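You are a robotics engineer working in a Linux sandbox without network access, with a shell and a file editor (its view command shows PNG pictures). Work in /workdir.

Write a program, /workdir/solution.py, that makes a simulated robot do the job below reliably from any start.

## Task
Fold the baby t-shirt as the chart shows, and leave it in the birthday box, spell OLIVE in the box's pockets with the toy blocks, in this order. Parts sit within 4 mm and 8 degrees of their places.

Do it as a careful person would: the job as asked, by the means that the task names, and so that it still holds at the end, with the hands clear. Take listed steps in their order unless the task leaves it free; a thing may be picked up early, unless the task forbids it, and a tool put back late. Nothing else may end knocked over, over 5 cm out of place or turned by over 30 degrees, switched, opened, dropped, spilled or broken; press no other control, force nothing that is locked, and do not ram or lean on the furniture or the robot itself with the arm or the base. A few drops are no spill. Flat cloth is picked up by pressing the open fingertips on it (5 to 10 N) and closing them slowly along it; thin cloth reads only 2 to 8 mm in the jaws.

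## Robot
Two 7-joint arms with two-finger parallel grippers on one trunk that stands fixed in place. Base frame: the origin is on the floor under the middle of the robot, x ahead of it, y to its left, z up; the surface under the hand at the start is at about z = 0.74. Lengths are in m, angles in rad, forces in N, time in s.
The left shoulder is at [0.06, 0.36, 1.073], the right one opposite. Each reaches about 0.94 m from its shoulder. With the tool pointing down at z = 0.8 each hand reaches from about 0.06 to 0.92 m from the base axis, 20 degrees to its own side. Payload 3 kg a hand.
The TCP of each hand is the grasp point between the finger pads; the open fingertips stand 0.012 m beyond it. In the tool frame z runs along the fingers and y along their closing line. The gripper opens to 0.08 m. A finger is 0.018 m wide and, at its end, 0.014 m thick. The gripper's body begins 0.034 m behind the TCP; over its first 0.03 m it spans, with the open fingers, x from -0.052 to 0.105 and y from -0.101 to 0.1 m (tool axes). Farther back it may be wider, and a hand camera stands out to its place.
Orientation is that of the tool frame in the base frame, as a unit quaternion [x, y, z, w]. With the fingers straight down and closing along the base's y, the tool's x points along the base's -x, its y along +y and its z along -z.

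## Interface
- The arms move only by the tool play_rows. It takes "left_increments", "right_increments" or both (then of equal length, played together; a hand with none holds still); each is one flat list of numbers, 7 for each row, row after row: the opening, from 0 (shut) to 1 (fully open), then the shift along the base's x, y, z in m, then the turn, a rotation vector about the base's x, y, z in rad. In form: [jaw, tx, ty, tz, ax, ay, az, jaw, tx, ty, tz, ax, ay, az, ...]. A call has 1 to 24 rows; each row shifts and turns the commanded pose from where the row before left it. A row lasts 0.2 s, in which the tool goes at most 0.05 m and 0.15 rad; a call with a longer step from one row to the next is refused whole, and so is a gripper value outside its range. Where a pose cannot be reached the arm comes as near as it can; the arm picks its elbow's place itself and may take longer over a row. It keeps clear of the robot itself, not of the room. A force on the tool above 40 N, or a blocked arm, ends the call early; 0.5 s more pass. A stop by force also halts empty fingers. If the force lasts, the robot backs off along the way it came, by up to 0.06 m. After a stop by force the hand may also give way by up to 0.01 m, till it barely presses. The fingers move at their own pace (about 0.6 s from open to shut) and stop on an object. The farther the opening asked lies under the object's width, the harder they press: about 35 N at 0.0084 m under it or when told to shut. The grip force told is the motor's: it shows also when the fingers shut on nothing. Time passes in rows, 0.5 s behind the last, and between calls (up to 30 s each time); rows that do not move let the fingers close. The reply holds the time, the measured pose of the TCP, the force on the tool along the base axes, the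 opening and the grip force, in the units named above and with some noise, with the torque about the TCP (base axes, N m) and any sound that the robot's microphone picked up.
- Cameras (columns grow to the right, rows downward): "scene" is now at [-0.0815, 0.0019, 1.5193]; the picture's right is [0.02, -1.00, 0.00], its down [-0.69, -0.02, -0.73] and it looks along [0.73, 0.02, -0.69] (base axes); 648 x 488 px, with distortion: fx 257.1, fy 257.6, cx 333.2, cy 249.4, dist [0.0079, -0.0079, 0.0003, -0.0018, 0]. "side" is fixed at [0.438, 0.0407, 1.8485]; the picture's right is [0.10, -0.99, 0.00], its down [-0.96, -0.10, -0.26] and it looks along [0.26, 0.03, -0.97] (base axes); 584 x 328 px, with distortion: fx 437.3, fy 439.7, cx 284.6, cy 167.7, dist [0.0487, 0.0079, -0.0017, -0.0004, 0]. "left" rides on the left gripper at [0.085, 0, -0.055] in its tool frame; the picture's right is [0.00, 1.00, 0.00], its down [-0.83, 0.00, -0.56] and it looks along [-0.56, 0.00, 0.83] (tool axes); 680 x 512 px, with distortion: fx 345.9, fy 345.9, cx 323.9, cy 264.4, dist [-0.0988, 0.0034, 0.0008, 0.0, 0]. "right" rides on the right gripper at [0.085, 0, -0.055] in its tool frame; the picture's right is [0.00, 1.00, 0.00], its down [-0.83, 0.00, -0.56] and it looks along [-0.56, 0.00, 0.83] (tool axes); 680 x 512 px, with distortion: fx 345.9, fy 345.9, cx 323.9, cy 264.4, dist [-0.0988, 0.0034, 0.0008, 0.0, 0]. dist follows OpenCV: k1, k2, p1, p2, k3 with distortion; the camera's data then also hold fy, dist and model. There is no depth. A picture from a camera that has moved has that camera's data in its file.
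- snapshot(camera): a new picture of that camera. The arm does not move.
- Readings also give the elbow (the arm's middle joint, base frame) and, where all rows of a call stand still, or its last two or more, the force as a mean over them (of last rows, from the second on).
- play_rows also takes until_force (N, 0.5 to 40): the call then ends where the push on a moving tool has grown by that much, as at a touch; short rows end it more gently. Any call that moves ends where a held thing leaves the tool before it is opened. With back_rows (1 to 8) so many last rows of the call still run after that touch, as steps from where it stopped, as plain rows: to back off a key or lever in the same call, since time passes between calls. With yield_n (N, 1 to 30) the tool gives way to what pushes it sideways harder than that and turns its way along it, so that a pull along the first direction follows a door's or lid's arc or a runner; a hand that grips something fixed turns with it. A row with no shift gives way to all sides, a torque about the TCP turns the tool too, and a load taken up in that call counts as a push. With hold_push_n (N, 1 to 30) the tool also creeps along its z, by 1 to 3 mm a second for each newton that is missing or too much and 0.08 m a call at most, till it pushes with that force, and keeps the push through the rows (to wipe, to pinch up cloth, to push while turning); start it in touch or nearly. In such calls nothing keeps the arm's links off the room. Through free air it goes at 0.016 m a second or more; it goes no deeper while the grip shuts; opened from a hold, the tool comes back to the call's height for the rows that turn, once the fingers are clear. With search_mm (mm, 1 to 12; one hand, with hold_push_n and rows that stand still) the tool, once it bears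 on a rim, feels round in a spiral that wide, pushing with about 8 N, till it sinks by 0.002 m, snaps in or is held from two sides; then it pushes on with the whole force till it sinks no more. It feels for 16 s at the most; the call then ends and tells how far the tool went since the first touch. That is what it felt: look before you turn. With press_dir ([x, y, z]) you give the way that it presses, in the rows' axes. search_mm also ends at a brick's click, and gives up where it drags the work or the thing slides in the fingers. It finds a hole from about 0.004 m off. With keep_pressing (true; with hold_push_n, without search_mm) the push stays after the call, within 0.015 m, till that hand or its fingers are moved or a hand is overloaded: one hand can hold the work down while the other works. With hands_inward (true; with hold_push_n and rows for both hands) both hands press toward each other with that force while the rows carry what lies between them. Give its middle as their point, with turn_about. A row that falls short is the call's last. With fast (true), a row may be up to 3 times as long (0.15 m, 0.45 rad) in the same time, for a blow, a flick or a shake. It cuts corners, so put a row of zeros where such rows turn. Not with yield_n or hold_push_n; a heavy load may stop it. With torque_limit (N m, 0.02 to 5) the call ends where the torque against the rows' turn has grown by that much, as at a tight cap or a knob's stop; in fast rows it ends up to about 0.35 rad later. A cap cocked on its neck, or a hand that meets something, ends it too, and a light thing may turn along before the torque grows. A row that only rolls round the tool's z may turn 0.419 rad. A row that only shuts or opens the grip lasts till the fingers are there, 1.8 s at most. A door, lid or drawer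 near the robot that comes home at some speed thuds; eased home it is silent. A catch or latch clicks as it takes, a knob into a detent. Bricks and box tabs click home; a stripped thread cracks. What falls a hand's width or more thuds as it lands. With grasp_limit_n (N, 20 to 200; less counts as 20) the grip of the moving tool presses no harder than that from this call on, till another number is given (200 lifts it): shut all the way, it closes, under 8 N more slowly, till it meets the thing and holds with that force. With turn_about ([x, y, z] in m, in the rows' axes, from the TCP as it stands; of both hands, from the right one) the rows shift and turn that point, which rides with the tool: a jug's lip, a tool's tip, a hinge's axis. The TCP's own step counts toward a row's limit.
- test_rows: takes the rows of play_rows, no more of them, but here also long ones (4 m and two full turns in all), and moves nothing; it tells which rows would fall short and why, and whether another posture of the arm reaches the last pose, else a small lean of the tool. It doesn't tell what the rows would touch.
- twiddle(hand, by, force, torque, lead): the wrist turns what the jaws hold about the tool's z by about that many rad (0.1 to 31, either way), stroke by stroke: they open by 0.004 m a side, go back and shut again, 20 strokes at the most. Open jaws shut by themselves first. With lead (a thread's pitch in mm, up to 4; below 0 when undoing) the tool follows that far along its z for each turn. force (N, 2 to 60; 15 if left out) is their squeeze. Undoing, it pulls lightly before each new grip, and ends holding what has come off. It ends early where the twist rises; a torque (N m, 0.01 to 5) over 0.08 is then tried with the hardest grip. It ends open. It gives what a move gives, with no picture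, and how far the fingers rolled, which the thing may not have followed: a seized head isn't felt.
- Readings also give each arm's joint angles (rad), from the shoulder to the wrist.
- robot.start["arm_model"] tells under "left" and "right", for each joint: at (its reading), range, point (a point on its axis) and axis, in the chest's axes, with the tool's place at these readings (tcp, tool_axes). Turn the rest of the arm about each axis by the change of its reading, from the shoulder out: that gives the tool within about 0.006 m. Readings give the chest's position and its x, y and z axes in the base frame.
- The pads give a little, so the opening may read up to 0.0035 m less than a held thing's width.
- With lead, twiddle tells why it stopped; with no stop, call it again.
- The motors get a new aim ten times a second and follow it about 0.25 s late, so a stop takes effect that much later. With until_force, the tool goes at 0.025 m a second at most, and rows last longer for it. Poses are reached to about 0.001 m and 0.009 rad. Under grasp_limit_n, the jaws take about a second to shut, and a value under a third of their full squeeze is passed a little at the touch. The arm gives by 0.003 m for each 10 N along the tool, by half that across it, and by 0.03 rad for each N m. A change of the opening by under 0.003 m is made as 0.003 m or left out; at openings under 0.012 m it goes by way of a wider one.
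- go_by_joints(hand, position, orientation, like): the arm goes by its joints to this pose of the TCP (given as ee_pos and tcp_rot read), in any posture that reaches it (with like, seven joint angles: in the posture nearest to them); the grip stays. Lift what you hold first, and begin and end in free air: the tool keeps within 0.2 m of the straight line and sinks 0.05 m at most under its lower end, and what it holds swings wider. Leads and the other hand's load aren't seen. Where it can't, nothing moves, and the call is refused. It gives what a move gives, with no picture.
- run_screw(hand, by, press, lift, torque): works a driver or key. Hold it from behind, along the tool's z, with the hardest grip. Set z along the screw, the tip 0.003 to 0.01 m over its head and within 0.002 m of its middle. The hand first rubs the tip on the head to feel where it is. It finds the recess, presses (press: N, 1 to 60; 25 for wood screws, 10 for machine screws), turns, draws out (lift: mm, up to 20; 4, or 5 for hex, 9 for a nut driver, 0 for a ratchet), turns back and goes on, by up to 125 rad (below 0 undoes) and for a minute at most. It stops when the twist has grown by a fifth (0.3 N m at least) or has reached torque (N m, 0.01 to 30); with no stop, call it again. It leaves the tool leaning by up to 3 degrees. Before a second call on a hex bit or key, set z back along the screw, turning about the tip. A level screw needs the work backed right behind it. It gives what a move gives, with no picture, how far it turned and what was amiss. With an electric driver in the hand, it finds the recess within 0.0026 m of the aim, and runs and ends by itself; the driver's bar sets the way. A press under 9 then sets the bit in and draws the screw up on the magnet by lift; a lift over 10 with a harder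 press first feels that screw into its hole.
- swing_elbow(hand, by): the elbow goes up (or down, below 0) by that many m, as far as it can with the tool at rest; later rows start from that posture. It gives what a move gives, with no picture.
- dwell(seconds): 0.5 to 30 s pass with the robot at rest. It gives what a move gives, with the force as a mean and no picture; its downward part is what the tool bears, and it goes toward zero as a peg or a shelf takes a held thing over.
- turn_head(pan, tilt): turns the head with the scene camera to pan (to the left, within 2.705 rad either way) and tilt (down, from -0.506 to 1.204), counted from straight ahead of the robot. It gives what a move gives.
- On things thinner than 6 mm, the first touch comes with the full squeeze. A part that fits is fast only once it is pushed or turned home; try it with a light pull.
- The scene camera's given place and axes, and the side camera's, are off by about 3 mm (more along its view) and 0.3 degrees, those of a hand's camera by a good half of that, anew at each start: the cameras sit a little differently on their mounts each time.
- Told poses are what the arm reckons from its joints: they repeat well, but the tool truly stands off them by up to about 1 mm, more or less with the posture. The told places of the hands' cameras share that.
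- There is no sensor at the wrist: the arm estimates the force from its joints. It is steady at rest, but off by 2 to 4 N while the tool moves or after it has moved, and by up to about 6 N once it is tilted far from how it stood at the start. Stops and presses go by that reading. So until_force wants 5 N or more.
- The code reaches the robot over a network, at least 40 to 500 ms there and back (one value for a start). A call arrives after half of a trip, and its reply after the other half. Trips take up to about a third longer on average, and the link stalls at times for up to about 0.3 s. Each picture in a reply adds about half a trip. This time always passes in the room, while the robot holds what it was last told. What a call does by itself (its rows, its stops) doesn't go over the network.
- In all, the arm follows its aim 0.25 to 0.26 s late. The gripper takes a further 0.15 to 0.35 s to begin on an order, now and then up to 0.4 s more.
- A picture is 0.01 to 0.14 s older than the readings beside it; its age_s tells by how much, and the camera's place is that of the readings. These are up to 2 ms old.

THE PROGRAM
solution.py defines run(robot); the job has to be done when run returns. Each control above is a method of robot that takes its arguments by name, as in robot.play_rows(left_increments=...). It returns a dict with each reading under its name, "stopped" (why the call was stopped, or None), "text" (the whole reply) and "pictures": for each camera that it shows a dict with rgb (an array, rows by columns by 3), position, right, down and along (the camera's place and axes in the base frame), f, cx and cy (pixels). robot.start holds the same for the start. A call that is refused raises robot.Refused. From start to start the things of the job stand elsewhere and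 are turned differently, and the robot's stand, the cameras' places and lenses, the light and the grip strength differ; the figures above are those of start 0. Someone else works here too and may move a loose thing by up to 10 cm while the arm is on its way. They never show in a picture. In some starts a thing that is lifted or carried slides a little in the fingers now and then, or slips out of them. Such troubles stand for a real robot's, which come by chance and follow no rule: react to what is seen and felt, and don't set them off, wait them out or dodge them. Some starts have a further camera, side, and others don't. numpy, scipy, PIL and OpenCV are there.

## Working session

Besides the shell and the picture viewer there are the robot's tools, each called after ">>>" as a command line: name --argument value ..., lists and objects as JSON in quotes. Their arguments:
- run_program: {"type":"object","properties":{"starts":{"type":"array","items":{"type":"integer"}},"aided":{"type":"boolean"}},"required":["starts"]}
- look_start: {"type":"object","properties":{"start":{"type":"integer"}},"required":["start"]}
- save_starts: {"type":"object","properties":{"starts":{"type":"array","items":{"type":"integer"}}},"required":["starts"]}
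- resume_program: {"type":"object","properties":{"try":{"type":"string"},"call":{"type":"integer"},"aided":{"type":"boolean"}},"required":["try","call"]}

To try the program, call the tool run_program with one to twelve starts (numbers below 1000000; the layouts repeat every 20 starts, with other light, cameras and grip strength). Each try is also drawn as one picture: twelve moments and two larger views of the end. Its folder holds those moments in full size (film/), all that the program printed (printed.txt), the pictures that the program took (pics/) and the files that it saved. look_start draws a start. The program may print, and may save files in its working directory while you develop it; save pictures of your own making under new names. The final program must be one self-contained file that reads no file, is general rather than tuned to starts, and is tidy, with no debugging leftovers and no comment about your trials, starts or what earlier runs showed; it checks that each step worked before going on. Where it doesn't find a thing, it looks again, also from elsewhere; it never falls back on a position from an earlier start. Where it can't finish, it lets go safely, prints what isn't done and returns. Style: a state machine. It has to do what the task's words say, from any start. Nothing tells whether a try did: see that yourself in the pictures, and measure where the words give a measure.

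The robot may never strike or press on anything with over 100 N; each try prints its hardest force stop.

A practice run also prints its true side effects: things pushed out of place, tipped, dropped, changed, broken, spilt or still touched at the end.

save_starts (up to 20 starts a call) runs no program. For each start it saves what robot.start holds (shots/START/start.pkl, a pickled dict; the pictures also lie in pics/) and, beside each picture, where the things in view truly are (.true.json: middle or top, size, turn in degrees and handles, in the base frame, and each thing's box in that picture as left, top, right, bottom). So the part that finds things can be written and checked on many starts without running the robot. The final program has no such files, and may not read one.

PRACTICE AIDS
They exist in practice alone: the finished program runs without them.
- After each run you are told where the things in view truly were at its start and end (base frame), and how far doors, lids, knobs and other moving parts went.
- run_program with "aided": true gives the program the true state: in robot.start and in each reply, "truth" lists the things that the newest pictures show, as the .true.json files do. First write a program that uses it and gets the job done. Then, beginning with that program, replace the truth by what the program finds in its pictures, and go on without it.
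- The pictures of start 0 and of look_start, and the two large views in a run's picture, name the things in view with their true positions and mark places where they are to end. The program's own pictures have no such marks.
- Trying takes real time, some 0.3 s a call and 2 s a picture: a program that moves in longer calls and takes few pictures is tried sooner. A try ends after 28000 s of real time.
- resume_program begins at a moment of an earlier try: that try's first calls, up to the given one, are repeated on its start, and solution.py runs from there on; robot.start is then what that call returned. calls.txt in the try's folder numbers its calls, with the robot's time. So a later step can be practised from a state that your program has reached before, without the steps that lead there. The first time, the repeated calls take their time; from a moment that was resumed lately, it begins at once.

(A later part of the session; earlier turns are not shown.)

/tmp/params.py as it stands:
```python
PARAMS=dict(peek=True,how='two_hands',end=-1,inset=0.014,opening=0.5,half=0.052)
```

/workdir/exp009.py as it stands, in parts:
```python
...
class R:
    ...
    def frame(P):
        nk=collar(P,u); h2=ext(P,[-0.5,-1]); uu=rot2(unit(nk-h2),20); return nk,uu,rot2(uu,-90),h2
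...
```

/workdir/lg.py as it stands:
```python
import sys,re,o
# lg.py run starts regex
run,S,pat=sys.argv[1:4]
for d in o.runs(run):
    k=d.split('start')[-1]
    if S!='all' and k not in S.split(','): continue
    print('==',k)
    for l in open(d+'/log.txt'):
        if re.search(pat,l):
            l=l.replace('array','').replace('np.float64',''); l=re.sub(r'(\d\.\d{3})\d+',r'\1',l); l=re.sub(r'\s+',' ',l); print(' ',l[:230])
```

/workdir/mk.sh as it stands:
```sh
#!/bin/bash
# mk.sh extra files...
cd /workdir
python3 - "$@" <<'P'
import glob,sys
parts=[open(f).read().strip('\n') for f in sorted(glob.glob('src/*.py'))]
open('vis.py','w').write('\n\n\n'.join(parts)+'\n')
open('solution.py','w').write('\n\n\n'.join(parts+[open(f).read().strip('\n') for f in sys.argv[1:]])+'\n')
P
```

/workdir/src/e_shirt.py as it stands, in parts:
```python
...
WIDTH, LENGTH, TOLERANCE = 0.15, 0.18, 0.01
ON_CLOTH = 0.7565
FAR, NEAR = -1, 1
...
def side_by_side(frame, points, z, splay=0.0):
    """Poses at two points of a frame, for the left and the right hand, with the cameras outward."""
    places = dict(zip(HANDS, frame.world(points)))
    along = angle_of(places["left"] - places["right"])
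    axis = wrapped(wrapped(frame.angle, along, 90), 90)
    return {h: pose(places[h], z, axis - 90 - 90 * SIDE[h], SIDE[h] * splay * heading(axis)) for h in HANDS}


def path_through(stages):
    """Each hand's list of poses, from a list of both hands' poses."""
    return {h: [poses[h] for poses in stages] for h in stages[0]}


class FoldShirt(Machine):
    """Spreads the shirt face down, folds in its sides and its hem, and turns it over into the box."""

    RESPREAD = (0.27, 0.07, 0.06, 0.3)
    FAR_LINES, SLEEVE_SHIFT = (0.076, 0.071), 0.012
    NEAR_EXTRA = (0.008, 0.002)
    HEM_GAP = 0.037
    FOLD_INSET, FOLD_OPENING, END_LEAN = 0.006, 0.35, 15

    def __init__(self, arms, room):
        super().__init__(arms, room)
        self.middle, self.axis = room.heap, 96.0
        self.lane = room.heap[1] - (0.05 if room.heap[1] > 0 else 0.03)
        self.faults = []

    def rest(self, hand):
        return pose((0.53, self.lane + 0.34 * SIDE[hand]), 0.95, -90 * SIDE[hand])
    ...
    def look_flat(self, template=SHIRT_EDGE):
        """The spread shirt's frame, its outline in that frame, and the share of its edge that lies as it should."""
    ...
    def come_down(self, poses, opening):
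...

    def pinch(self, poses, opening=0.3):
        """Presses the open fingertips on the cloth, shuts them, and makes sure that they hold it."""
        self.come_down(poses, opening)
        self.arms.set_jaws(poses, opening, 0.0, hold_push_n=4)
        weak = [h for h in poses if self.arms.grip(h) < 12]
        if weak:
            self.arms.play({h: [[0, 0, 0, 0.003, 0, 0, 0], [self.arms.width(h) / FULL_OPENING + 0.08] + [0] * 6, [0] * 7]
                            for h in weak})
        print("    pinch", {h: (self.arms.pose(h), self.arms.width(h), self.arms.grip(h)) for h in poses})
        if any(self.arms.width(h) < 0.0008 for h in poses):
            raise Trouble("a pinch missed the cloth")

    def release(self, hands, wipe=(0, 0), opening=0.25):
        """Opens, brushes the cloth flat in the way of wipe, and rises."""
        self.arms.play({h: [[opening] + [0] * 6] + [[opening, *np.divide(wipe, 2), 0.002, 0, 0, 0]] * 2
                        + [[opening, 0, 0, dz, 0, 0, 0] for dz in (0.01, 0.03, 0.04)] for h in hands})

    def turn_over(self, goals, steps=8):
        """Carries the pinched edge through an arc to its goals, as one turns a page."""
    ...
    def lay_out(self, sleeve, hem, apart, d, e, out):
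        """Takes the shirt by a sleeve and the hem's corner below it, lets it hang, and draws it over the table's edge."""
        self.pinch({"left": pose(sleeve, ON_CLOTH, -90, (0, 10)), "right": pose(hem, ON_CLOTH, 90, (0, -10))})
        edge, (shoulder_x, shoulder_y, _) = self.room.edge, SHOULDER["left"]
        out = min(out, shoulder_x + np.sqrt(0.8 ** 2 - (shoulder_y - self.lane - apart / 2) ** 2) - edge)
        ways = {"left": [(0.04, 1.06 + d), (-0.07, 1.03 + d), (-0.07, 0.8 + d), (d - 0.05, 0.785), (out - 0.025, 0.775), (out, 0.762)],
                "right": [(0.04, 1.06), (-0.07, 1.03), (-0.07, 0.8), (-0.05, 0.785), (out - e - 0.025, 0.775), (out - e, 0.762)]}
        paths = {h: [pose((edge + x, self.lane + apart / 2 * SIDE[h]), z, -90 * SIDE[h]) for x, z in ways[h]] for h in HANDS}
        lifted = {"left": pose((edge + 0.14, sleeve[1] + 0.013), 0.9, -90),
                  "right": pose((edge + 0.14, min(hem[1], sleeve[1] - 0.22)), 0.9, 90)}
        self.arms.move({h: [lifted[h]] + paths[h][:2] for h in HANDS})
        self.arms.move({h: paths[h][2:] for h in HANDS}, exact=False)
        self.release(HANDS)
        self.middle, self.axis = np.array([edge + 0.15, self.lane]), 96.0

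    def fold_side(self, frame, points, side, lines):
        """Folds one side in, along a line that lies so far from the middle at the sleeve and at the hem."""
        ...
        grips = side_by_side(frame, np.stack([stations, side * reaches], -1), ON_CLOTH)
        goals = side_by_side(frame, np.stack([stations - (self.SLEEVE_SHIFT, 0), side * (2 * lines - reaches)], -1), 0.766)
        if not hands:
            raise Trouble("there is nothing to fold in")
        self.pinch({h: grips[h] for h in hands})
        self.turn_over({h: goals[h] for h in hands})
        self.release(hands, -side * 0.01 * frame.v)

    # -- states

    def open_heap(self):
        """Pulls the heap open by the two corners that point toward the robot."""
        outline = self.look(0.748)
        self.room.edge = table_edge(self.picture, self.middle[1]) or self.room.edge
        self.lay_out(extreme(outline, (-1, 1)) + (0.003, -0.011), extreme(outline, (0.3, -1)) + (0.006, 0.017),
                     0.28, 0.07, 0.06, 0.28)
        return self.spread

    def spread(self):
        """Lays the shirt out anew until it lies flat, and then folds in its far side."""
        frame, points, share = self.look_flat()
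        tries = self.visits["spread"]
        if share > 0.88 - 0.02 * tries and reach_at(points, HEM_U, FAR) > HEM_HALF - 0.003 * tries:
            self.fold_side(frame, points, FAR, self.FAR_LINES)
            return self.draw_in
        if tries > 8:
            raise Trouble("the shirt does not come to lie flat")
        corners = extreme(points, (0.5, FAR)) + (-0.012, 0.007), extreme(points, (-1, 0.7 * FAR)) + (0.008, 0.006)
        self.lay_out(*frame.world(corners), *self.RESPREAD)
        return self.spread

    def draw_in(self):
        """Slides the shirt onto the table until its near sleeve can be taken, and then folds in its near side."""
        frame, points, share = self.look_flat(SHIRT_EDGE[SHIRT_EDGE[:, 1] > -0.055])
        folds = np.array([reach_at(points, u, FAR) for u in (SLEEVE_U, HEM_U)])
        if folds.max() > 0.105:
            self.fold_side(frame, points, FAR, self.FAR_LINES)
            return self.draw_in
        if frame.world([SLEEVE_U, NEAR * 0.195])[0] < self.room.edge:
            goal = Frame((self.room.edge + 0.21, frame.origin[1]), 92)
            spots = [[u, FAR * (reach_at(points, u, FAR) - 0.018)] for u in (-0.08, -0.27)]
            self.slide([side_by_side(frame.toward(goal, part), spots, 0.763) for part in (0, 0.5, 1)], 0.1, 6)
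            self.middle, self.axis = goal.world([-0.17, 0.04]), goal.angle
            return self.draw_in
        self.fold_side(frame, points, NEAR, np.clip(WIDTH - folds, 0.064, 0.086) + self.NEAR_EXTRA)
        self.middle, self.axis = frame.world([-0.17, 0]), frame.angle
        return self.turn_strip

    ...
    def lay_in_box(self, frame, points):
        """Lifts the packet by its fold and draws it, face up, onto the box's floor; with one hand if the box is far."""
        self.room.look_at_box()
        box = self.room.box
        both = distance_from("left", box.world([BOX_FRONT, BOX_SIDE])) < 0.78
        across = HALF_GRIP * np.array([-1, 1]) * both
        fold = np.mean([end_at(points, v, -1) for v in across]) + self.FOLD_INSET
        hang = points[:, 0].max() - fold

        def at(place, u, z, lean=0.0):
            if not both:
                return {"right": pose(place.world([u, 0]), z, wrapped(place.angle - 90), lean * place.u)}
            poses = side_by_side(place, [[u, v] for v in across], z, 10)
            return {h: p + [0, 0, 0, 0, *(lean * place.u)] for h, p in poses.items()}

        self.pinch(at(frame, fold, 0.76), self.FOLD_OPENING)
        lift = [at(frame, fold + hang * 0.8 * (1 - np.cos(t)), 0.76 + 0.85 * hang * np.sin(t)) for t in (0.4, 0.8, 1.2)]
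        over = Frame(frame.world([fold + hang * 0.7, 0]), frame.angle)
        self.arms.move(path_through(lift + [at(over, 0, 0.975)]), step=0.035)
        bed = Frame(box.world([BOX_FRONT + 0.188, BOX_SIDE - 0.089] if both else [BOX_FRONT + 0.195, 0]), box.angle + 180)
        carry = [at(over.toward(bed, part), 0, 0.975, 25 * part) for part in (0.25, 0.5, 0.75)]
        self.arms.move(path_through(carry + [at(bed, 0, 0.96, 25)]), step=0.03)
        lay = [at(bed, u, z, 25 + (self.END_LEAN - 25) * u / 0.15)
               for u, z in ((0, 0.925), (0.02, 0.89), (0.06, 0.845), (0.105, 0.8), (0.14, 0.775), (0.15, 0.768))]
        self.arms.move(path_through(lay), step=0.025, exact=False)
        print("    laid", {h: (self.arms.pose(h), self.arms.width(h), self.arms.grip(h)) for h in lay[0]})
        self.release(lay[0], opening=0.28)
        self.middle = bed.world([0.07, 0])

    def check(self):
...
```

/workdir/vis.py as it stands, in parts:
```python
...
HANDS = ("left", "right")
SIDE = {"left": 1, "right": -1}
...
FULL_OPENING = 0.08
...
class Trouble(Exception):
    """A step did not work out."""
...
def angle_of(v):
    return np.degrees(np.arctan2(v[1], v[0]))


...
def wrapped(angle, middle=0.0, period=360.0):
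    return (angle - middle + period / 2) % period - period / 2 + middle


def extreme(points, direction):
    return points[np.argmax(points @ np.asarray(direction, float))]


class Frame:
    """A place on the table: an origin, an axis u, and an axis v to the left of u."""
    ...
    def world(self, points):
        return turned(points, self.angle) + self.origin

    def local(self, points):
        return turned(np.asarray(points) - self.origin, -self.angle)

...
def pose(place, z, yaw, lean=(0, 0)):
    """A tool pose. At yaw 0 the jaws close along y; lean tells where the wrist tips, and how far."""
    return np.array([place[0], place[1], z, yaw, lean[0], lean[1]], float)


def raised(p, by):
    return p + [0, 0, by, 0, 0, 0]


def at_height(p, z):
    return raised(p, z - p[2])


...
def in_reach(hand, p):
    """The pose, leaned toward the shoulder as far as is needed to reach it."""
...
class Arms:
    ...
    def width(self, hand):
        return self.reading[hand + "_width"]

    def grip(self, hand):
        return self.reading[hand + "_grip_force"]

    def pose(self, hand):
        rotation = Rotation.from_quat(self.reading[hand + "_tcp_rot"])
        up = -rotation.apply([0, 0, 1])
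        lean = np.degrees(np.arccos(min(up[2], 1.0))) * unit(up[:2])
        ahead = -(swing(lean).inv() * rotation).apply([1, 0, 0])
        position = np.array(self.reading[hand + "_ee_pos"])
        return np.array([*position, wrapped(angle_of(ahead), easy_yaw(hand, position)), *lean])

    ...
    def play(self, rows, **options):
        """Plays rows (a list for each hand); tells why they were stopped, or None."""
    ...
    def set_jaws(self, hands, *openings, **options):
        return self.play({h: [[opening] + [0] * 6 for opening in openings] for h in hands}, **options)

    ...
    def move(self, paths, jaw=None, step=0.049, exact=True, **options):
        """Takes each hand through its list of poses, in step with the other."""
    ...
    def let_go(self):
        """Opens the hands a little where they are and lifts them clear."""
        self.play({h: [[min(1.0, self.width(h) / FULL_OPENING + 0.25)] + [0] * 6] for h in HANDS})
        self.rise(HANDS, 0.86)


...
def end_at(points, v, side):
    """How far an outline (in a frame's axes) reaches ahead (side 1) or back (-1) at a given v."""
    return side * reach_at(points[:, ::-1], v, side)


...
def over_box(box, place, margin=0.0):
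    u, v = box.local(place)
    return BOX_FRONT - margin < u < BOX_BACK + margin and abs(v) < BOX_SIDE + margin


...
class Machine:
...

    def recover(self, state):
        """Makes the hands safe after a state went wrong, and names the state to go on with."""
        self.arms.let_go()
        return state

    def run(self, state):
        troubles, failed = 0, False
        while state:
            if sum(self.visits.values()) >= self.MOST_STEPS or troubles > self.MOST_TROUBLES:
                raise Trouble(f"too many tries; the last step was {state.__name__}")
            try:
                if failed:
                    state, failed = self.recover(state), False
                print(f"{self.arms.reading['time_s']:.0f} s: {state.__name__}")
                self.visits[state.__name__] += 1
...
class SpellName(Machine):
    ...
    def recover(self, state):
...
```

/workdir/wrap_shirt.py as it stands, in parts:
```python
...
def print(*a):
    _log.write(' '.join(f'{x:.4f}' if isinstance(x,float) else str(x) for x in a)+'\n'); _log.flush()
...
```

```bash
cd /workdir; grep -n "fold_side\|0.07\|0.06\|collar" e_shirt_013.py | head -40; cat exp013.py | head -12 | cut -c1-250; python3 lg.py 018 0,1,2,3,4,6,8 'side|band|final|laid' | cut -c1-170
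```

```text
19:    LAY_OUT, SLEEVE_LINE, HEM_LINE = 0.28, 0.076, 0.071
116:    def fold_side(self, frame, points, side, lines):
135:        ways = {"left": [(0.04, 1.13), (-0.07, 1.1), (-0.07, 0.87), (0.02, 0.785), (out - 0.025, 0.775), (out, 0.762)],
136:                "right": [(0.04, 1.06), (-0.07, 1.03), (-0.07, 0.8), (-0.05, 0.785), (out - 0.085, 0.775), (out - 0.06, 0.762)]}
138:        lifted = {"left": pose(sleeve + (-0.03, 0.013), 0.9, -90), "right": pose(hem + (-0.08, -0.07), 0.9, 90)}
152:            self.fold_side(frame, points, FAR, (self.SLEEVE_LINE, self.HEM_LINE))
175:            lines = np.clip(WIDTH + 0.003 - folds[[1, 5]], 0.066, 0.088) - (0, 0.004)
176:            self.fold_side(frame, points, NEAR, lines)
202:        collar = points[:, 0].max()
204:        draw = 0.045 if self.WAY[0] == "N" else 0.07
207:        self.turn_over(side_by_side(frame, [[collar - self.HEM_GAP, v] for v in across], 0.772, 8), steps=10)
209:        self.middle = frame.world([collar - LENGTH / 2, 0])
251:                for u, z in ((0, 0.925), (0.02, 0.89), (0.06, 0.845), (0.105, 0.8), (0.14, 0.775), (0.15, 0.768))]
V={0:dict(WAY='N',TIDY='pps'),1:dict(WAY='N',TIDY='spp'),2:dict(WAY='N',TIDY='ddp'),3:dict(WAY='N',TIDY='pds',FOLD_INSET=0.006,FOLD_OPENING=0.35),
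   4:dict(WAY='N',TIDY='sdp',FOLD_INSET=0.018,FOLD_OPENING=0.6),5:dict(WAY='R',TIDY='pps'),6:dict(WAY='R',TIDY='ssp'),8:dict(WAY='R',TIDY='dps'),
   10:dict(WAY='R',TIDY='psd',FOLD_INSET=0.018,FOLD_OPENING=0.6),11:dict(WAY='R1',TIDY='spd'),12:dict(WAY='R1',TIDY='dsp',FOLD_INSET=0.02,FOLD_OPENING=0.7),13:dict(WAY='N',TIDY='ppp')}
def run(robot):
    k=sid(robot); t0=time.time(); print('exp',k,V[k])
    try:
        arms=Arms(Spy(robot)); room=Room(arms); print(room.heap,room.edge)
        job=FoldShirt(arms,room); job.__dict__.update(V[k]); job.run(job.spread)
    except Exception: print(traceback.format_exc())
    print('real',time.time()-t0)
== 0
   side [0.188 0.115] [0.076 0.071] 
   side [0.191 0.112] [0.089 0.088 ] 
   band [0.700 0.065 ] 90.758 length 0.344 widths [0.143 0.150 0.148 0.150 0.150 0.148 0.140] 
   band [0.695 0.039] 24.038 length 0.341 widths [0.144 0.152 0.15 0.152 0.154 0.156 0.147] 
   band [0.708 0.042] 24.352 length 0.168 widths [0.158 0.163 0.166 0.165 0.162 0.160 0.158] 
   band [0.631 0.005] 169.252 length 0.175 widths [0.159 0.162 0.167 0.165 0.163 0.160 0.158] 
   laid {'left': (([ 0.611 , -0.212, 0.767, -89.918 , -14.977, 9.752]), 0.002, 34.9), 'right': (([ 0.611, -0.315, 0.769, 90.164, -15.608, -9.949]), 0.005, 34.8)} 
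   final [ 0.689 -0.252] 27.096 length 0.235 widths [0.105 0.169 0.185 0.176 0.183 0.108 0.061] 0.189 
== 1
   side [0.189 0.114] [0.076 0.071] 
   side [0.194 0.116 ] [0.077 0.088 ] 
   band [0.721 0.063] 89.549 length 0.344 widths [0.144 0.144 0.140 0.141 0.141 0.139 0.141 ] 
   band [0.695 0.045] 22.849 length 0.343 widths [0.144 0.146 0.142 0.141 0.142 0.139 0.143] 
   band [0.704 0.044] 22.024 length 0.175 widths [0.149 0.150 0.151 0.150 0.147 0.147 0.147] 
   band [0.632 0.011] 174.719 length 0.180 widths [0.154 0.153 0.152 0.148 0.146 0.147 0.146] 
   band [0.630 0.011] 174.764 length 0.183 widths [0.162 0.159 0.158 0.155 0.147 0.143 0.140] 
   laid {'left': (([ 0.610, -0.213, 0.767, -90. , -15.302, 9.767]), 0.001, 40.0), 'right': (([ 0.611, -0.317, 0.769 , 90.410, -15.014, -9.897]), 0.005, 40.1)} 
   final [ 0.691 -0.266] 3.546 length 0.193 widths [0.174 0.177 0.175 0.170 0.155 0.143 0.124] 0.180 
== 2
   side [0.184 0.113] [0.076 0.071] 
   side [0.190 0.115] [0.083 0.088 ] 
   band [0.713 0.075] 91.095 length 0.342 widths [0.147 0.148 0.144 0.144 0.146 0.144 0.141] 
   band [0.696 0.052] 23.301 length 0.342 widths [0.149 0.149 0.146 0.147 0.148 0.144 0.145] 
   band [0.701 0.057] 25.010 length 0.164 widths [0.149 0.149 0.149 0.151 0.154 0.158 0.156] 
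   band [0.635 0.016] 168.291 length 0.170 widths [0.151 0.150 0.150 0.151 0.153 0.157 0.156] 
   laid {'left': (([ 0.614, -0.215, 0.769, -89.671, -15.891, 10.122]), 0.003, 29.2), 'right': (([ 0.614, -0.319, 0.769, 90.738, -14.906, -9.859]), 0.005, 29.5)} 
   final [ 0.691 -0.265] 1.934 length 0.177 widths [0.166 0.171 0.165 0.161 0.153 0.149 0.144] 0.171 
   STOP 133 stopped in row 2 (right hand): it sank and bears again, or is held from two sides; the commanded pose is now t 
   STOP 194 stopped in row 2 (right hand): it sank and bears again, or is held from two sides; the commanded pose is now t 
== 3
   side [0.191 0.118] [0.076 0.071] 
   side [0.197 0.116] [0.091 0.077] 
   band [0.716 0.051] 94.655 length 0.353 widths [0.129 0.143 0.147 0.152 0.151 0.147 0.145] 
   band [0.695 0.035] 25.574 length 0.346 widths [0.131 0.143 0.149 0.151 0.152 0.150 0.149 ] 
   band [0.707 0.039] 25.757 length 0.177 widths [0.14 0.140 0.143 0.148 0.152 0.155 0.157] 
   band [ 0.627 -0.000] 173.984 length 0.183 widths [0.143 0.145 0.146 0.15 0.153 0.155 0.156] 
   laid {'left': (([ 0.615, -0.211, 0.770, -90.739, -15.799, 10.762]), 0.005, 28.2), 'right': (([ 0.614, -0.315, 0.768, 89.344, -14.854, -9.348]), 0.005, 28.3)} 
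   final [ 0.692 -0.264] -5.722 length 0.193 widths [0.157 0.164 0.169 0.160 0.156 0.154 0.156] 0.172 
== 4
   side [0.185 0.120] [0.076 0.075] 
   side [0.189 0.117] [0.074 0.074] 
   band [0.731 0.063] 94.305 length 0.344 widths [0.143 0.150 0.149 0.154 0.154 0.152 0.144] 
   band [0.700 0.045 ] 22.537 length 0.340 widths [0.144 0.151 0.151 0.156 0.156 0.154 0.148] 
   band [0.713 0.039] 20.824 length 0.171 widths [0.158 0.155 0.158 0.156 0.155 0.157 0.156] 
   band [0.641 0.005] 174.556 length 0.178 widths [0.164 0.160 0.160 0.158 0.155 0.155 0.155] 
   laid {'left': (([ 0.61 , -0.211, 0.769, -90.164, -15.445, 10.274]), 0.002, 22.3), 'right': (([ 0.610, -0.316 , 0.769, 90.492, -15.173, -10.400]), 0.005, 22.1)} 
   final [ 0.680 -0.259] 1.828 length 0.184 widths [0.162 0.170 0.170 0.165 0.158 0.152 0.146] 0.170 
== 6
   side [0.182 0.116] [0.074 0.075] 
   side [0.198 0.117] [0.086 0.080] 
   band [0.730 0.075 ] 96.339 length 0.351 widths [0.141 0.147 0.145 0.144 0.144 0.145 0.143] 
   band [0.699 0.049] 24.894 length 0.347 widths [0.141 0.147 0.146 0.146 0.145 0.144 0.145 ] 
   band [0.711 0.045] 23.251 length 0.169 widths [0.151 0.152 0.154 0.153 0.151 0.150 0.147] 
   band [0.636 0.010] 173.837 length 0.176 widths [0.154 0.155 0.157 0.155 0.152 0.150 0.147 ] 
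   laid {'left': (([ 0.610, -0.210, 0.770, -89.917, -15.636, 10.570]), 0.003, 44.1), 'right': (([ 0.61 , -0.314, 0.769, 90.164, -15.206, -10.033]), 0.004, 43.9)} 
   final [ 0.684 -0.261] -1.877 length 0.180 widths [0.158 0.163 0.162 0.158 0.153 0.149 0.142] 0.165 
== 8
   side [0.186 0.118] [0.076 0.071] 
   side [0.199 0.115] [0.091 0.088 ] 
   band [0.716 0.071] 92.445 length 0.353 widths [0.142 0.144 0.140 0.140 0.142 0.143 0.144] 
   band [0.700 0.047 ] 22.849 length 0.348 widths [0.142 0.144 0.140 0.141 0.141 0.143 0.144] 
   band [0.705 0.045] 21.829 length 0.169 widths [0.144 0.146 0.146 0.146 0.145 0.148 0.146] 
   band [0.636 0.010] 171.691 length 0.173 widths [0.149 0.150 0.148 0.146 0.144 0.146 0.145] 
   band [0.635 0.008] 173.469 length 0.176 widths [0.152 0.151 0.149 0.146 0.143 0.139 0.139] 
   band [0.636 0.009] 172.994 length 0.178 widths [0.155 0.152 0.150 0.147 0.143 0.139 0.137] 
   laid {'left': (([ 0.613, -0.212, 0.767, -89.835, -15.232, 10.313]), 0.001, 22.7), 'right': (([ 0.613, -0.315, 0.769, 90.328, -15.349 , -10.377]), 0.004, 22.8)} 
   final [ 0.693 -0.258] 1.763 length 0.188 widths [0.171 0.171 0.167 0.161 0.153 0.149 0.138] 0.171 
   STOP 118 stopped in row 2 (right hand): it sank and bears again, or is held from two sides; the commanded pose is now t 
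```

```bash
cd /workdir; python3 lg.py 018 3,4,8 'flat|truth|pinch' | cut -c1-230 | tail -60; cat expflip.py | head -70
```

```text
   truth {'top_z': 0.769, 'own_corners': [[0.746, -0.092, 0.75], [0.57, -0.147, 0.745], [0.509, 0.087, 0.645], [0.809, 0.161, 0.747]], 'lies_open': 0.84, 'neck': [0.602, 0.202, 0.742]} 
   flat [0.604 0.215] 96.684 0.761 far [0.158 0.197 0.138 0.131 0.123 0.122] 
   pinch {'left': (([ 0.814, 0.150, 0.755, -89.756 , -0.507, 9.896]), 0.002, 23.1), 'right': (([ 0.753 , -0.095 , 0.756, 90.081, 0.088, -9.978 ]), 0.004, 22.6)} 
   truth {'top_z': 0.761, 'own_corners': [[0.783, -0.077, 0.758], [0.573, -0.126, 0.752], [0.501, 0.111, 0.661], [0.824, 0.193, 0.746]], 'lies_open': 0.91, 'neck': [0.617, 0.222, 0.742]} 
   flat [0.616 0.234] 101.226 0.939 far [0.155 0.197 0.135 0.130 0.123 0.116] 
   pinch {'left': (([ 0.832, 0.181, 0.755, -90.244 , -0.141, 9.736]), 0.002, 22.6), 'right': (([ 0.787, -0.074, 0.757, 90.244 , 0.346, -10.380]), 0.003, 5.4)} 
   truth {'top_z': 0.761, 'own_corners': [[0.769, -0.086, 0.746], [0.534, -0.092, 0.755], [0.5, 0.149, 0.661], [0.834, 0.194, 0.744]], 'lies_open': 0.91, 'neck': [0.63, 0.237, 0.742]} 
   flat [0.631 0.251 ] 93.178 0.943 far [0.154 0.194 0.135 0.132 0.126 0.126] 
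   pinch {'left': (([ 0.823, 0.161 , 0.755, -86.675, -0.736, 0.221]), 0.002, 23.0), 'right': (([ 0.766, -0.064, 0.755, 93.486, 0.162 , 0.004]), 0.002, 23.3)} 
   truth {'top_z': 0.779, 'own_corners': [[0.658, -0.093, 0.745], [0.542, -0.099, 0.754], [0.504, 0.149, 0.665], [0.605, 0.173, 0.761]], 'lies_open': 0.66, 'neck': [0.636, 0.236, 0.742]} 
   flat [0.634 0.248] 94.423 0.731 far [0.060 0.060 0.059 0.060 0.060 0.059] 
   truth {'top_z': 0.769, 'own_corners': [[0.747, -0.096, 0.744], [0.624, -0.096, 0.754], [0.529, 0.16, 0.746], [0.696, 0.172, 0.761]], 'lies_open': 0.73, 'neck': [0.733, 0.236, 0.742]} 
   flat [0.726 0.249] 92.616 0.882 far [0.067 0.066 0.064 0.064 0.063 0.062] 
   pinch {'left': (([ 0.532, 0.139, 0.754, -87.083, -0.319, -0.170]), 0.002, 23.4), 'right': (([ 0.625, -0.078, 0.755 , 92.268, 0.003, -0.162 ]), 0.002, 23.1)} 
   truth {'top_z': 0.773, 'own_corners': [[0.738, -0.098, 0.745], [0.692, -0.091, 0.753], [0.751, 0.168, 0.762], [0.688, 0.173, 0.758]], 'lies_open': 0.51, 'neck': [0.719, 0.238, 0.742]} 
   truth {'top_z': 0.772, 'own_corners': [[0.551, -0.026, 0.745], [0.542, 0.018, 0.753], [0.804, 0.051, 0.757], [0.787, 0.115, 0.753]], 'lies_open': 0.52, 'neck': [0.861, 0.107, 0.742]} 
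   pinch {'left': (([ 0.539 , 0.034, 0.758, -67.189 , -3.224, 7.373]), 0.002, 23.2), 'right': (([ 0.574 , -0.062, 0.758, 113.066 , 3.241, -7.368]), 0.001, 23.4)} 
   truth {'top_z': 0.779, 'own_corners': [[0.773, 0.074, 0.753], [0.767, 0.111, 0.756], [0.731, 0.015, 0.755], [0.714, 0.079, 0.752]], 'lies_open': 0.26, 'neck': [0.786, 0.067, 0.742]} 
   truth {'top_z': 0.775, 'own_corners': [[0.567, 0.024, 0.744], [0.557, -0.02, 0.748], [0.63, 0.054, 0.753], [0.618, -0.012, 0.752]], 'lies_open': 0.26, 'neck': [0.56, 0.036, 0.742]} 
   truth {'top_z': 0.775, 'own_corners': [[0.567, 0.024, 0.744], [0.557, -0.02, 0.748], [0.63, 0.054, 0.753], [0.618, -0.012, 0.752]], 'lies_open': 0.26, 'neck': [0.56, 0.036, 0.742]} 
   pinch {'left': (([ 0.721 , 0.051, 0.761, -98.223, 1.444 , 9.902]), 0.0, 18.2), 'right': (([ 0.705, -0.051, 0.761, 81.776, -1.767, -9.879]), 0.004, 23.3)} 
   a pinch missed the cloth 
   truth {'top_z': 0.775, 'own_corners': [[0.564, 0.024, 0.744], [0.558, -0.027, 0.749], [0.628, 0.052, 0.756], [0.618, -0.014, 0.753]], 'lies_open': 0.27, 'neck': [0.558, 0.033, 0.742]} 
   truth {'top_z': 0.775, 'own_corners': [[0.564, 0.024, 0.744], [0.558, -0.027, 0.749], [0.628, 0.052, 0.756], [0.618, -0.014, 0.753]], 'lies_open': 0.27, 'neck': [0.558, 0.033, 0.742]} 
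   pinch {'left': (([ 0.722 , 0.051, 0.761, -96.752 , 0.916 , 10.019 ]), 0.0, 15.6), 'right': (([ 0.709 , -0.051 , 0.761, 83.974, -1.023, -10.188 ]), 0.005, 22.8)} 
   a pinch missed the cloth 
   truth {'top_z': 0.775, 'own_corners': [[0.565, 0.03, 0.744], [0.561, -0.028, 0.75], [0.63, 0.053, 0.757], [0.618, -0.013, 0.753]], 'lies_open': 0.27, 'neck': [0.559, 0.035, 0.742]} 
   truth {'top_z': 0.775, 'own_corners': [[0.565, 0.03, 0.744], [0.561, -0.028, 0.75], [0.63, 0.053, 0.757], [0.618, -0.013, 0.753]], 'lies_open': 0.27, 'neck': [0.559, 0.035, 0.742]} 
   pinch {'left': (([ 0.724 , 0.050, 0.761 , -97.000, 1.262, 10.002]), 0.002, 22.6), 'right': (([ 0.709, -0.051, 0.761, 83.085, -1.425, -10.148]), 0.004, 22.8)} 
   truth {'top_z': 0.783, 'own_corners': [[0.756, -0.203, 0.745], [0.725, -0.325, 0.753], [0.715, -0.231, 0.758], [0.757, -0.258, 0.751]], 'lies_open': 0.29, 'neck': [0.772, -0.26, 0.746]} 
   truth {'top_z': 0.783, 'own_corners': [[0.756, -0.203, 0.745], [0.725, -0.325, 0.753], [0.715, -0.231, 0.758], [0.757, -0.258, 0.751]], 'lies_open': 0.29, 'neck': [0.772, -0.26, 0.746]} 
   truth {'top_z': 0.783, 'own_corners': [[0.756, -0.203, 0.745], [0.725, -0.325, 0.753], [0.715, -0.231, 0.758], [0.757, -0.258, 0.751]], 'lies_open': 0.29, 'neck': [0.772, -0.26, 0.746]} 
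   truth {'top_z': 0.783, 'own_corners': [[0.756, -0.203, 0.745], [0.725, -0.325, 0.753], [0.715, -0.231, 0.758], [0.757, -0.258, 0.751]], 'lies_open': 0.29, 'neck': [0.772, -0.26, 0.746]} 
   truth {'top_z': 0.783, 'own_corners': [[0.756, -0.203, 0.745], [0.725, -0.325, 0.753], [0.715, -0.231, 0.758], [0.757, -0.258, 0.751]], 'lies_open': 0.29, 'neck': [0.772, -0.26, 0.746]} 
   truth {'top_z': 0.783, 'own_corners': [[0.756, -0.203, 0.745], [0.725, -0.325, 0.753], [0.715, -0.231, 0.758], [0.757, -0.258, 0.751]], 'lies_open': 0.29, 'neck': [0.772, -0.26, 0.746]} 
   truth {'top_z': 0.783, 'own_corners': [[0.756, -0.203, 0.745], [0.725, -0.325, 0.753], [0.715, -0.231, 0.758], [0.757, -0.258, 0.751]], 'lies_open': 0.29, 'neck': [0.772, -0.26, 0.746]} 
   truth {'top_z': 0.783, 'own_corners': [[0.756, -0.203, 0.745], [0.725, -0.325, 0.753], [0.715, -0.231, 0.758], [0.757, -0.258, 0.751]], 'lies_open': 0.29, 'neck': [0.772, -0.26, 0.746]} 
   truth {'top_z': 0.783, 'own_corners': [[0.756, -0.203, 0.745], [0.725, -0.325, 0.753], [0.715, -0.231, 0.758], [0.757, -0.258, 0.751]], 'lies_open': 0.29, 'neck': [0.772, -0.26, 0.746]} 
   truth {'top_z': 0.783, 'own_corners': [[0.756, -0.203, 0.745], [0.725, -0.325, 0.753], [0.715, -0.231, 0.758], [0.757, -0.258, 0.751]], 'lies_open': 0.29, 'neck': [0.772, -0.26, 0.746]} 
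   truth {'top_z': 0.783, 'own_corners': [[0.756, -0.203, 0.745], [0.725, -0.325, 0.753], [0.715, -0.231, 0.758], [0.757, -0.258, 0.751]], 'lies_open': 0.29, 'neck': [0.772, -0.26, 0.746]} 
   truth {'top_z': 0.783, 'own_corners': [[0.756, -0.203, 0.745], [0.725, -0.325, 0.753], [0.715, -0.231, 0.758], [0.757, -0.258, 0.751]], 'lies_open': 0.29, 'neck': [0.772, -0.26, 0.746]} 
   truth {'top_z': 0.783, 'own_corners': [[0.756, -0.203, 0.745], [0.725, -0.325, 0.753], [0.715, -0.231, 0.758], [0.757, -0.258, 0.751]], 'lies_open': 0.29, 'neck': [0.772, -0.26, 0.746]} 
   truth {'top_z': 0.783, 'own_corners': [[0.756, -0.203, 0.745], [0.725, -0.325, 0.753], [0.715, -0.231, 0.758], [0.757, -0.258, 0.751]], 'lies_open': 0.29, 'neck': [0.772, -0.26, 0.746]} 
   truth {'top_z': 0.783, 'own_corners': [[0.756, -0.203, 0.745], [0.725, -0.325, 0.753], [0.715, -0.231, 0.758], [0.757, -0.258, 0.751]], 'lies_open': 0.29, 'neck': [0.772, -0.26, 0.746]} 
   truth {'top_z': 0.783, 'own_corners': [[0.756, -0.203, 0.745], [0.725, -0.325, 0.753], [0.715, -0.231, 0.758], [0.757, -0.258, 0.751]], 'lies_open': 0.29, 'neck': [0.772, -0.26, 0.746]} 
   truth {'top_z': 0.783, 'own_corners': [[0.756, -0.203, 0.745], [0.725, -0.325, 0.753], [0.715, -0.231, 0.758], [0.757, -0.258, 0.751]], 'lies_open': 0.29, 'neck': [0.772, -0.26, 0.746]} 
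   truth {'top_z': 0.783, 'own_corners': [[0.756, -0.203, 0.745], [0.725, -0.325, 0.753], [0.715, -0.231, 0.758], [0.757, -0.258, 0.751]], 'lies_open': 0.29, 'neck': [0.772, -0.26, 0.746]} 
   truth {'top_z': 0.783, 'own_corners': [[0.756, -0.203, 0.745], [0.725, -0.325, 0.753], [0.715, -0.231, 0.758], [0.757, -0.258, 0.751]], 'lies_open': 0.29, 'neck': [0.772, -0.26, 0.746]} 
   truth {'top_z': 0.783, 'own_corners': [[0.756, -0.203, 0.745], [0.725, -0.325, 0.753], [0.715, -0.231, 0.758], [0.757, -0.258, 0.751]], 'lies_open': 0.29, 'neck': [0.772, -0.26, 0.746]} 
   truth {'top_z': 0.783, 'own_corners': [[0.756, -0.203, 0.745], [0.725, -0.325, 0.753], [0.715, -0.231, 0.758], [0.757, -0.258, 0.751]], 'lies_open': 0.29, 'neck': [0.772, -0.26, 0.746]} 
   truth {'top_z': 0.783, 'own_corners': [[0.756, -0.203, 0.745], [0.725, -0.325, 0.753], [0.715, -0.231, 0.758], [0.757, -0.258, 0.751]], 'lies_open': 0.29, 'neck': [0.772, -0.26, 0.746]} 
   truth {'top_z': 0.783, 'own_corners': [[0.756, -0.203, 0.745], [0.725, -0.325, 0.753], [0.715, -0.231, 0.758], [0.757, -0.258, 0.751]], 'lies_open': 0.29, 'neck': [0.772, -0.26, 0.746]} 
   truth {'top_z': 0.783, 'own_corners': [[0.756, -0.203, 0.745], [0.725, -0.325, 0.753], [0.715, -0.231, 0.758], [0.757, -0.258, 0.751]], 'lies_open': 0.29, 'neck': [0.772, -0.26, 0.746]} 
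   truth {'top_z': 0.783, 'own_corners': [[0.756, -0.203, 0.745], [0.725, -0.325, 0.753], [0.715, -0.231, 0.758], [0.757, -0.258, 0.751]], 'lies_open': 0.29, 'neck': [0.772, -0.26, 0.746]} 
   truth {'top_z': 0.783, 'own_corners': [[0.756, -0.203, 0.745], [0.725, -0.325, 0.753], [0.715, -0.231, 0.758], [0.757, -0.258, 0.751]], 'lies_open': 0.29, 'neck': [0.772, -0.26, 0.746]} 
   truth {'top_z': 0.783, 'own_corners': [[0.756, -0.203, 0.745], [0.725, -0.325, 0.753], [0.715, -0.231, 0.758], [0.757, -0.258, 0.751]], 'lies_open': 0.29, 'neck': [0.772, -0.26, 0.746]} 
   truth {'top_z': 0.783, 'own_corners': [[0.756, -0.203, 0.745], [0.725, -0.325, 0.753], [0.715, -0.231, 0.758], [0.757, -0.258, 0.751]], 'lies_open': 0.29, 'neck': [0.772, -0.26, 0.746]} 
   truth {'top_z': 0.783, 'own_corners': [[0.756, -0.203, 0.745], [0.725, -0.325, 0.753], [0.715, -0.231, 0.758], [0.757, -0.258, 0.751]], 'lies_open': 0.29, 'neck': [0.772, -0.26, 0.746]} 
   truth {'top_z': 0.783, 'own_corners': [[0.756, -0.202, 0.745], [0.725, -0.325, 0.753], [0.715, -0.231, 0.757], [0.757, -0.258, 0.751]], 'lies_open': 0.29, 'neck': [0.772, -0.26, 0.746]} 
   truth {'top_z': 0.783, 'own_corners': [[0.756, -0.202, 0.745], [0.725, -0.325, 0.753], [0.715, -0.231, 0.757], [0.757, -0.258, 0.751]], 'lies_open': 0.29, 'neck': [0.772, -0.26, 0.746]} 
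P=dict(inset=0.012,opening=0.45,end_lean=15,step=0.035,peek=False,force=4,lean=25,one_call=False)
P.update(PARAMS)
def one_hand(self,frame,points):
    arms=self.arms; box=self.room.box
    fold=end_at(points,0,-1)+P['inset']; hang=points[:,0].max()-fold
    def at(place,u,z,lean=0.0): return pose(place.world([u,0]),z,place.angle-90,lean*place.u)
    self.come_down({'right':at(frame,fold,0.762)},P['opening'])
    arms.set_jaws(['right'],P['opening'],0.0,hold_push_n=P['force'])
    print('pinch',arms.pose('right'),arms.width('right'),arms.grip('right'))
    if P['peek']: arms.go('left',pose((0.52,0.12),0.95,-60,-42*heading(-60)),jaw=1.0,exact=False)
    lift=[at(frame,fold+hang*0.8*(1-np.cos(t)),0.76+0.85*hang*np.sin(t)) for t in (0.4,0.8,1.2)]
    over=Frame(frame.world([fold+hang*0.7,0]),frame.angle)
    bed=Frame(box.world([BOX_FRONT+0.195,0]),box.angle+180)
    L=P['lean']
    carry=[at(over.toward(bed,part),0,0.975,L*part) for part in (0.25,0.5,0.75)]+[at(bed,0,0.96,L)]
    lay=[at(bed,u,z,L+(P['end_lean']-L)*u/0.15) for u,z in ((0,0.925),(0.02,0.89),(0.06,0.845),(0.105,0.8),(0.14,0.775),(0.15,0.768))]
    if P['one_call']: arms.go('right',*lift,at(over,0,0.975),*carry,*lay,step=P['step'],exact=False)
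    else:
        arms.go('right',*lift,at(over,0,0.975),step=P['step'])
        if P['peek']: arms.picture('left')
        arms.go('right',*carry,step=P['step'])
        if P['peek']: arms.picture('left')
        arms.go('right',*lay[:3],step=0.025,exact=False)
        if P['peek']: arms.picture('left')
        arms.go('right',*lay[3:],step=0.025,exact=False)
    print('laid',arms.width('right'))
    self.release(['right'],opening=0.28)
    self.middle=bed.world([0.07,0])
def shift(self,frame,goal):
    stages=[frame.toward(goal,part) for part in np.linspace(0,1,9 if abs(goal.angle-frame.angle)>60 else 3)]
    self.slide([{"right":pose(st.origin,0.772,st.angle)} for st in stages],0.95,6)
    self.middle,self.axis=goal.origin,goal.angle
    return self.look_band(0.755,(0.02,0.05))
def two_hands(self,frame,points):
    """end=+1: by the collar end, -1: by the fold"""
    arms=self.arms; box=self.room.box; end=P['end']
    frame,points=shift(self,frame,Frame((0.635,0.0),5 if end>0 else 185))
    if end>0: frame=Frame(frame.origin,frame.angle+180); points=-points
    hg=P.get('half',HALF_GRIP); across=hg*np.array([-1,1])
    folds=np.array([end_at(points,v,-1)+P['inset'] for v in across]); fold=folds.mean()
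    hang=points[:,0].max()-fold
    def at(place,u,z,lean=0.0,skew=1.0,wide=0.0,tilt=0.0):
        poses=side_by_side(place,[[u+skew*(f-fold),v+np.sign(v)*wide] for f,v in zip(folds,across)],z,10+tilt)
        return {h:p+[0,0,0,0,*(lean*place.u)] for h,p in poses.items()}
    self.come_down(at(frame,fold,0.762),P['opening'])
    arms.set_jaws(HANDS,P['opening'],0.0,hold_push_n=P['force'])
    print('pinch',[(arms.pose(h),arms.width(h),arms.grip(h)) for h in HANDS])
    k=dict(wide=P.get('wide',0.0),tilt=P.get('tilt',0.0))
    lift=[at(frame,fold+hang*0.8*(1-np.cos(t)),0.76+0.85*hang*np.sin(t),**k) for t in (0.4,0.8,1.2)]
    over=Frame(frame.world([fold+hang*0.7,0]),frame.angle)
    bed=Frame(box.world([BOX_FRONT+0.188,BOX_SIDE-P.get('side',0.095)]),box.angle+180)
    L=P['lean']; top=P.get('top',0.975)
    carry=[at(over.toward(bed,part),0,top,L*part,**k) for part in (0.25,0.5,0.75)]+[at(bed,0,top-0.015,L,**k)]
    lay=[at(bed,u,z,L+(P['end_lean']-L)*u/0.15,**k) for u,z in P.get('lay',((0,0.925),(0.02,0.89),(0.06,0.845),(0.105,0.8),(0.14,0.775),(0.15,0.768)))]
    if P['one_call']: arms.move(path_through(lift+[at(over,0,top,**k)]+carry+lay),step=P['step'],exact=False)
    else:
        arms.move(path_through(lift+[at(over,0,top,**k)]),step=P['step'])
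        if P['peek']: arms.picture('left')
        arms.move(path_through(carry),step=P['step'])
        if P['peek']: arms.picture('right'); arms.picture('left')
        arms.move(path_through(lay),step=0.025,exact=False)
    print('laid',[arms.width(h) for h in HANDS])
    self.release(HANDS,opening=P.get('let',0.28),wipe=P.get('wipe',0)*bed.u)
    self.middle=bed.world([0.07,0])
def run(robot):
    robot=Spy(robot); arms=Arms(robot); print(P)
    room=Room.__new__(Room); room.arms=arms; room.edge=0.52; room.heap=np.array([0.769,0.097]); room.box=Frame((0.841,-0.3),0)
    s=FoldShirt(arms,room); s.middle,s.axis=np.array([0.705,0.045]),22
    try:
        frame,points=s.look_band(0.755,(0.02,0.05))
```

```bash
cd /workdir; cp src/e_shirt.py e_shirt_022.py; python3 - <<'E'
import re
s=open('src/e_shirt.py').read()
def rep(a,b):
    global s
    assert s.count(a)==1,(s.count(a),a)
    s=s.replace(a,b)
rep('''def path_through(stages):''','''def levelled(hand, p, most_roll=4.5):
    """The pose within reach, turned as far as is needed for both fingertips to meet the cloth together."""
    p = in_reach(hand, p)
    free = np.degrees(np.arcsin(most_roll / max(np.linalg.norm(p[4:]), most_roll)))
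    across = wrapped(p[3] - angle_of(p[4:]), 0, 180)
    return p + [0, 0, 0, np.clip(across, -free, free) - across, 0, 0]


def path_through(stages):''')
rep('''    RESPREAD = (0.27, 0.07, 0.06, 0.3)
    FAR_LINES, SLEEVE_SHIFT = (0.076, 0.071), 0.012
    NEAR_EXTRA = (0.008, 0.002)
    HEM_GAP = 0.037
    FOLD_INSET, FOLD_OPENING, END_LEAN = 0.006, 0.35, 15
''','''    RESPREAD = (0.27, 0.07, 0.05, 0.305)
    FAR_LINES, SLEEVE_SHIFT = (0.07, 0.063), 0.016
    STRIP, NEAR_EXTRA = (0.142, 0.131), (0.011, 0.008)
    HEM_GAP = 0.035
    FOLD_INSET, FOLD_OPENING, END_LEAN = 0.011, 0.43, 15
''')
rep('''        self.faults = []

''','''        self.havens, self.misses = {}, 0
        self.faults = []

''')
a=s.index('    def pinch(self'); b=s.index('    def release(')
s=s[:a]+'''    def close_on_cloth(self, hands, opening):
        self.arms.set_jaws(hands, opening, 0.0, hold_push_n=4)
        weak = [h for h in hands if self.arms.grip(h) < 12]
        if weak:
            self.arms.play({h: [[0, 0, 0, 0.003, 0, 0, 0], [self.arms.width(h) / FULL_OPENING + 0.08] + [0] * 6, [0] * 7]
                            for h in weak})
        print("    pinch", {h: (self.arms.pose(h), self.arms.width(h), self.arms.grip(h)) for h in hands})

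    def holds_cloth(self, hand):
        return self.arms.grip(hand) > 5 and self.arms.width(hand) > 0.0008

    def pinch(self, poses, opening=0.3, deeper=None):
        """Presses the open fingertips on the cloth and shuts them; too thin a bite is taken again, deeper in."""
        poses = {h: levelled(h, p) for h, p in poses.items()}
        opening += 0.07 * (self.misses % 3)
        self.havens = {}
        self.come_down(poses, opening)
        self.close_on_cloth(poses, opening)
        for again in (1, 2):
            thin = [h for h in poses if deeper is not None and self.arms.width(h) < 0.003]
            if thin:
                self.arms.set_jaws(thin, opening)
                inside = {h: poses[h] + [*(again * deeper), 0, 0, 0, 0] for h in thin}
                self.arms.move({h: [raised(poses[h], 0.02), raised(inside[h], 0.02), inside[h]] for h in thin}, exact=False)
                self.close_on_cloth(thin, opening)
        self.misses = 0 if all(map(self.holds_cloth, poses)) else self.misses + 1
        if self.misses:
            raise Trouble("a pinch missed the cloth")
        self.havens = {h: raised(p, 0.008) for h, p in poses.items()}

'''+s[b:]
rep('''                        + [[opening, 0, 0, dz, 0, 0, 0] for dz in (0.01, 0.03, 0.04)] for h in hands})
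''','''                        + [[opening, 0, 0, dz, 0, 0, 0] for dz in (0.01, 0.03, 0.04)] for h in hands})
        self.havens = {}
''')
rep('''        self.pinch({"left": pose(sleeve, ON_CLOTH, -90, (0, 10)), "right": pose(hem, ON_CLOTH, 90, (0, -10))})
''','''        self.pinch({"left": pose(sleeve, ON_CLOTH, -90, (0, 10)), "right": pose(hem, ON_CLOTH, 90, (0, -10 * (sleeve[1] - hem[1] < 0.21)))})
''')
rep('''        out = min(out, shoulder_x + np.sqrt(0.8 ** 2 - (shoulder_y - self.lane - apart / 2) ** 2) - edge)
''','''        short = max(0.0, edge + out - shoulder_x - np.sqrt(0.81 ** 2 - (shoulder_y - self.lane - apart / 2) ** 2))
        out, e = out - short, e - 0.6 * short
''')
rep('''        self.arms.move({h: [lifted[h]] + paths[h][:2] for h in HANDS})
''','''        self.havens = {h: pose((edge + 0.31, self.lane + 0.11 * SIDE[h]), 0.768, -90 * SIDE[h]) for h in HANDS}
        self.middle, self.axis = np.array([edge + 0.15, self.lane]), 96.0
        self.arms.move({h: [lifted[h]] + paths[h][:2] for h in HANDS})
''')
rep('''        self.release(HANDS)
        self.middle, self.axis = np.array([edge + 0.15, self.lane]), 96.0
''','''        self.release(HANDS)
''')
rep('''    # -- states

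''','''    def recover(self, state):
        """Lays cloth that is still held down where it is safe, and lets go of it."""
        havens, self.havens = self.havens, {}
        if any(map(self.holds_cloth, havens)):
            self.arms.move({h: [at_height(self.arms.pose(h), max(self.arms.pose(h)[2], 0.79)), raised(p, 0.02), p]
                            for h, p in havens.items()}, exact=False)
        self.arms.let_go()
        if havens and over_box(self.room.box, self.middle):
            return self.check
        return self.spread if havens and state == self.open_heap else state

    # -- states

''')
a=s.index('        frame, points, share = self.look_flat()\n        tries'); b=s.index('    def draw_in(')
s=s[:a]+'''        frame, points, share = self.look_flat()
        hem = np.linalg.norm(extreme(points, (-1, FAR)) - extreme(points, (-1, NEAR)))
        late = max(0, self.visits["spread"] - 3)
        print("    hem", hem, share)
        if share > 0.88 - 0.025 * late and hem > 0.243 - 0.003 * late:
            self.fold_side(frame, points, FAR, self.FAR_LINES)
            return self.draw_in
        if late > 7:
            raise Trouble("the shirt does not come to lie flat")
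        upright = Frame(frame.origin, np.clip(frame.angle, 90, 108))
        points = upright.local(frame.world(points))
        curl = np.clip((0.25 - hem) / 2, 0.0, 0.01)
        corners = extreme(points, (0.5, FAR)) + (-0.012, 0.008), extreme(points, (-1, 0.7 * FAR)) + (0.008, 0.006 + curl)
        self.lay_out(*upright.world(corners), *self.RESPREAD)
        return self.spread

'''+s[b:]
rep('''np.clip(WIDTH - folds, 0.064, 0.086) + self.NEAR_EXTRA)''','''np.clip(self.STRIP - folds, (0.063, 0.06), (0.079, 0.072)) + self.NEAR_EXTRA)''')
rep('''        fold = np.mean([end_at(points, v, -1) for v in across]) + self.FOLD_INSET
        hang = points[:, 0].max() - fold
''','''        folds = np.array([end_at(points, v, -1) for v in across]) + self.FOLD_INSET
        fold = folds.mean()
        hang = points[:, 0].max() - fold
''')
rep('''side_by_side(place, [[u, v] for v in across], z, 10)''','''side_by_side(place, np.stack([u + folds - fold, across], -1), z, 10)''')
rep('''self.pinch(at(frame, fold, 0.76), self.FOLD_OPENING)''','''self.pinch(at(frame, fold, 0.762), self.FOLD_OPENING, 0.004 * frame.u)''')
rep('''BOX_SIDE - 0.089]''','''BOX_SIDE - 0.095]''')
rep('''        self.arms.move(path_through(carry + [at(bed, 0, 0.96, 25)]), step=0.03)
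''','')
rep('''        self.arms.move(path_through(lay), step=0.025, exact=False)
''','''        self.havens, self.middle = lay[-1], bed.world([0.07, 0])
        self.arms.move(path_through(carry + [at(bed, 0, 0.96, 25)]), step=0.03)
        self.arms.move(path_through(lay), step=0.025, exact=False)
''')
rep('''        self.release(lay[0], opening=0.28)
        self.middle = bed.world([0.07, 0])
''','''        self.release(lay[0], opening=0.28)
''')
open('src/e_shirt.py','w').write(s)
E
grep -n "def over_box" -A6 src/*.py; tail -12 expflip.py; cat fl.sh; grep -h "^{" runs/02[01]*/log.txt runs/019*/log.txt | cut -c1-300
```

```text
src/cc_block_vision.py:142:def over_box(box, place, margin=0.0):
src/cc_block_vision.py-143-    u, v = box.local(place)
src/cc_block_vision.py-144-    return BOX_FRONT - margin < u < BOX_BACK + margin and abs(v) < BOX_SIDE + margin
src/cc_block_vision.py-145-
src/cc_block_vision.py-146-
src/cc_block_vision.py-147-def find_blocks(picture, letter, near, half, box):
src/cc_block_vision.py-148-    """All that looks like the block of a letter, on the table or anywhere in the box."""
    print('laid',[arms.width(h) for h in HANDS])
    self.release(HANDS,opening=P.get('let',0.28),wipe=P.get('wipe',0)*bed.u)
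    self.middle=bed.world([0.07,0])
def run(robot):
    robot=Spy(robot); arms=Arms(robot); print(P)
    room=Room.__new__(Room); room.arms=arms; room.edge=0.52; room.heap=np.array([0.769,0.097]); room.box=Frame((0.841,-0.3),0)
    s=FoldShirt(arms,room); s.middle,s.axis=np.array([0.705,0.045]),22
    try:
        frame,points=s.look_band(0.755,(0.02,0.05))
        globals()[P.get('how','one_hand')](s,frame,points)
        s.check()
    except Exception: print(traceback.format_exc())
#!/bin/bash
cd /workdir; echo "PARAMS=dict($1)" > /tmp/params.py; ./mk.sh wrap_shirt.py /tmp/params.py expflip.py; python3 -c "import solution"
{'inset': 0.016, 'opening': 0.55, 'end_lean': 15, 'step': 0.035, 'peek': True, 'force': 4, 'lean': 25, 'one_call': False, 'how': 'two_hands', 'end': 1, 'half': 0.055}
{'inset': 0.014, 'opening': 0.5, 'end_lean': 15, 'step': 0.035, 'peek': True, 'force': 4, 'lean': 25, 'one_call': False, 'how': 'two_hands', 'end': -1, 'half': 0.052}
{'inset': 0.012, 'opening': 0.45, 'end_lean': 15, 'step': 0.035, 'peek': True, 'force': 4, 'lean': 25, 'one_call': False}
```

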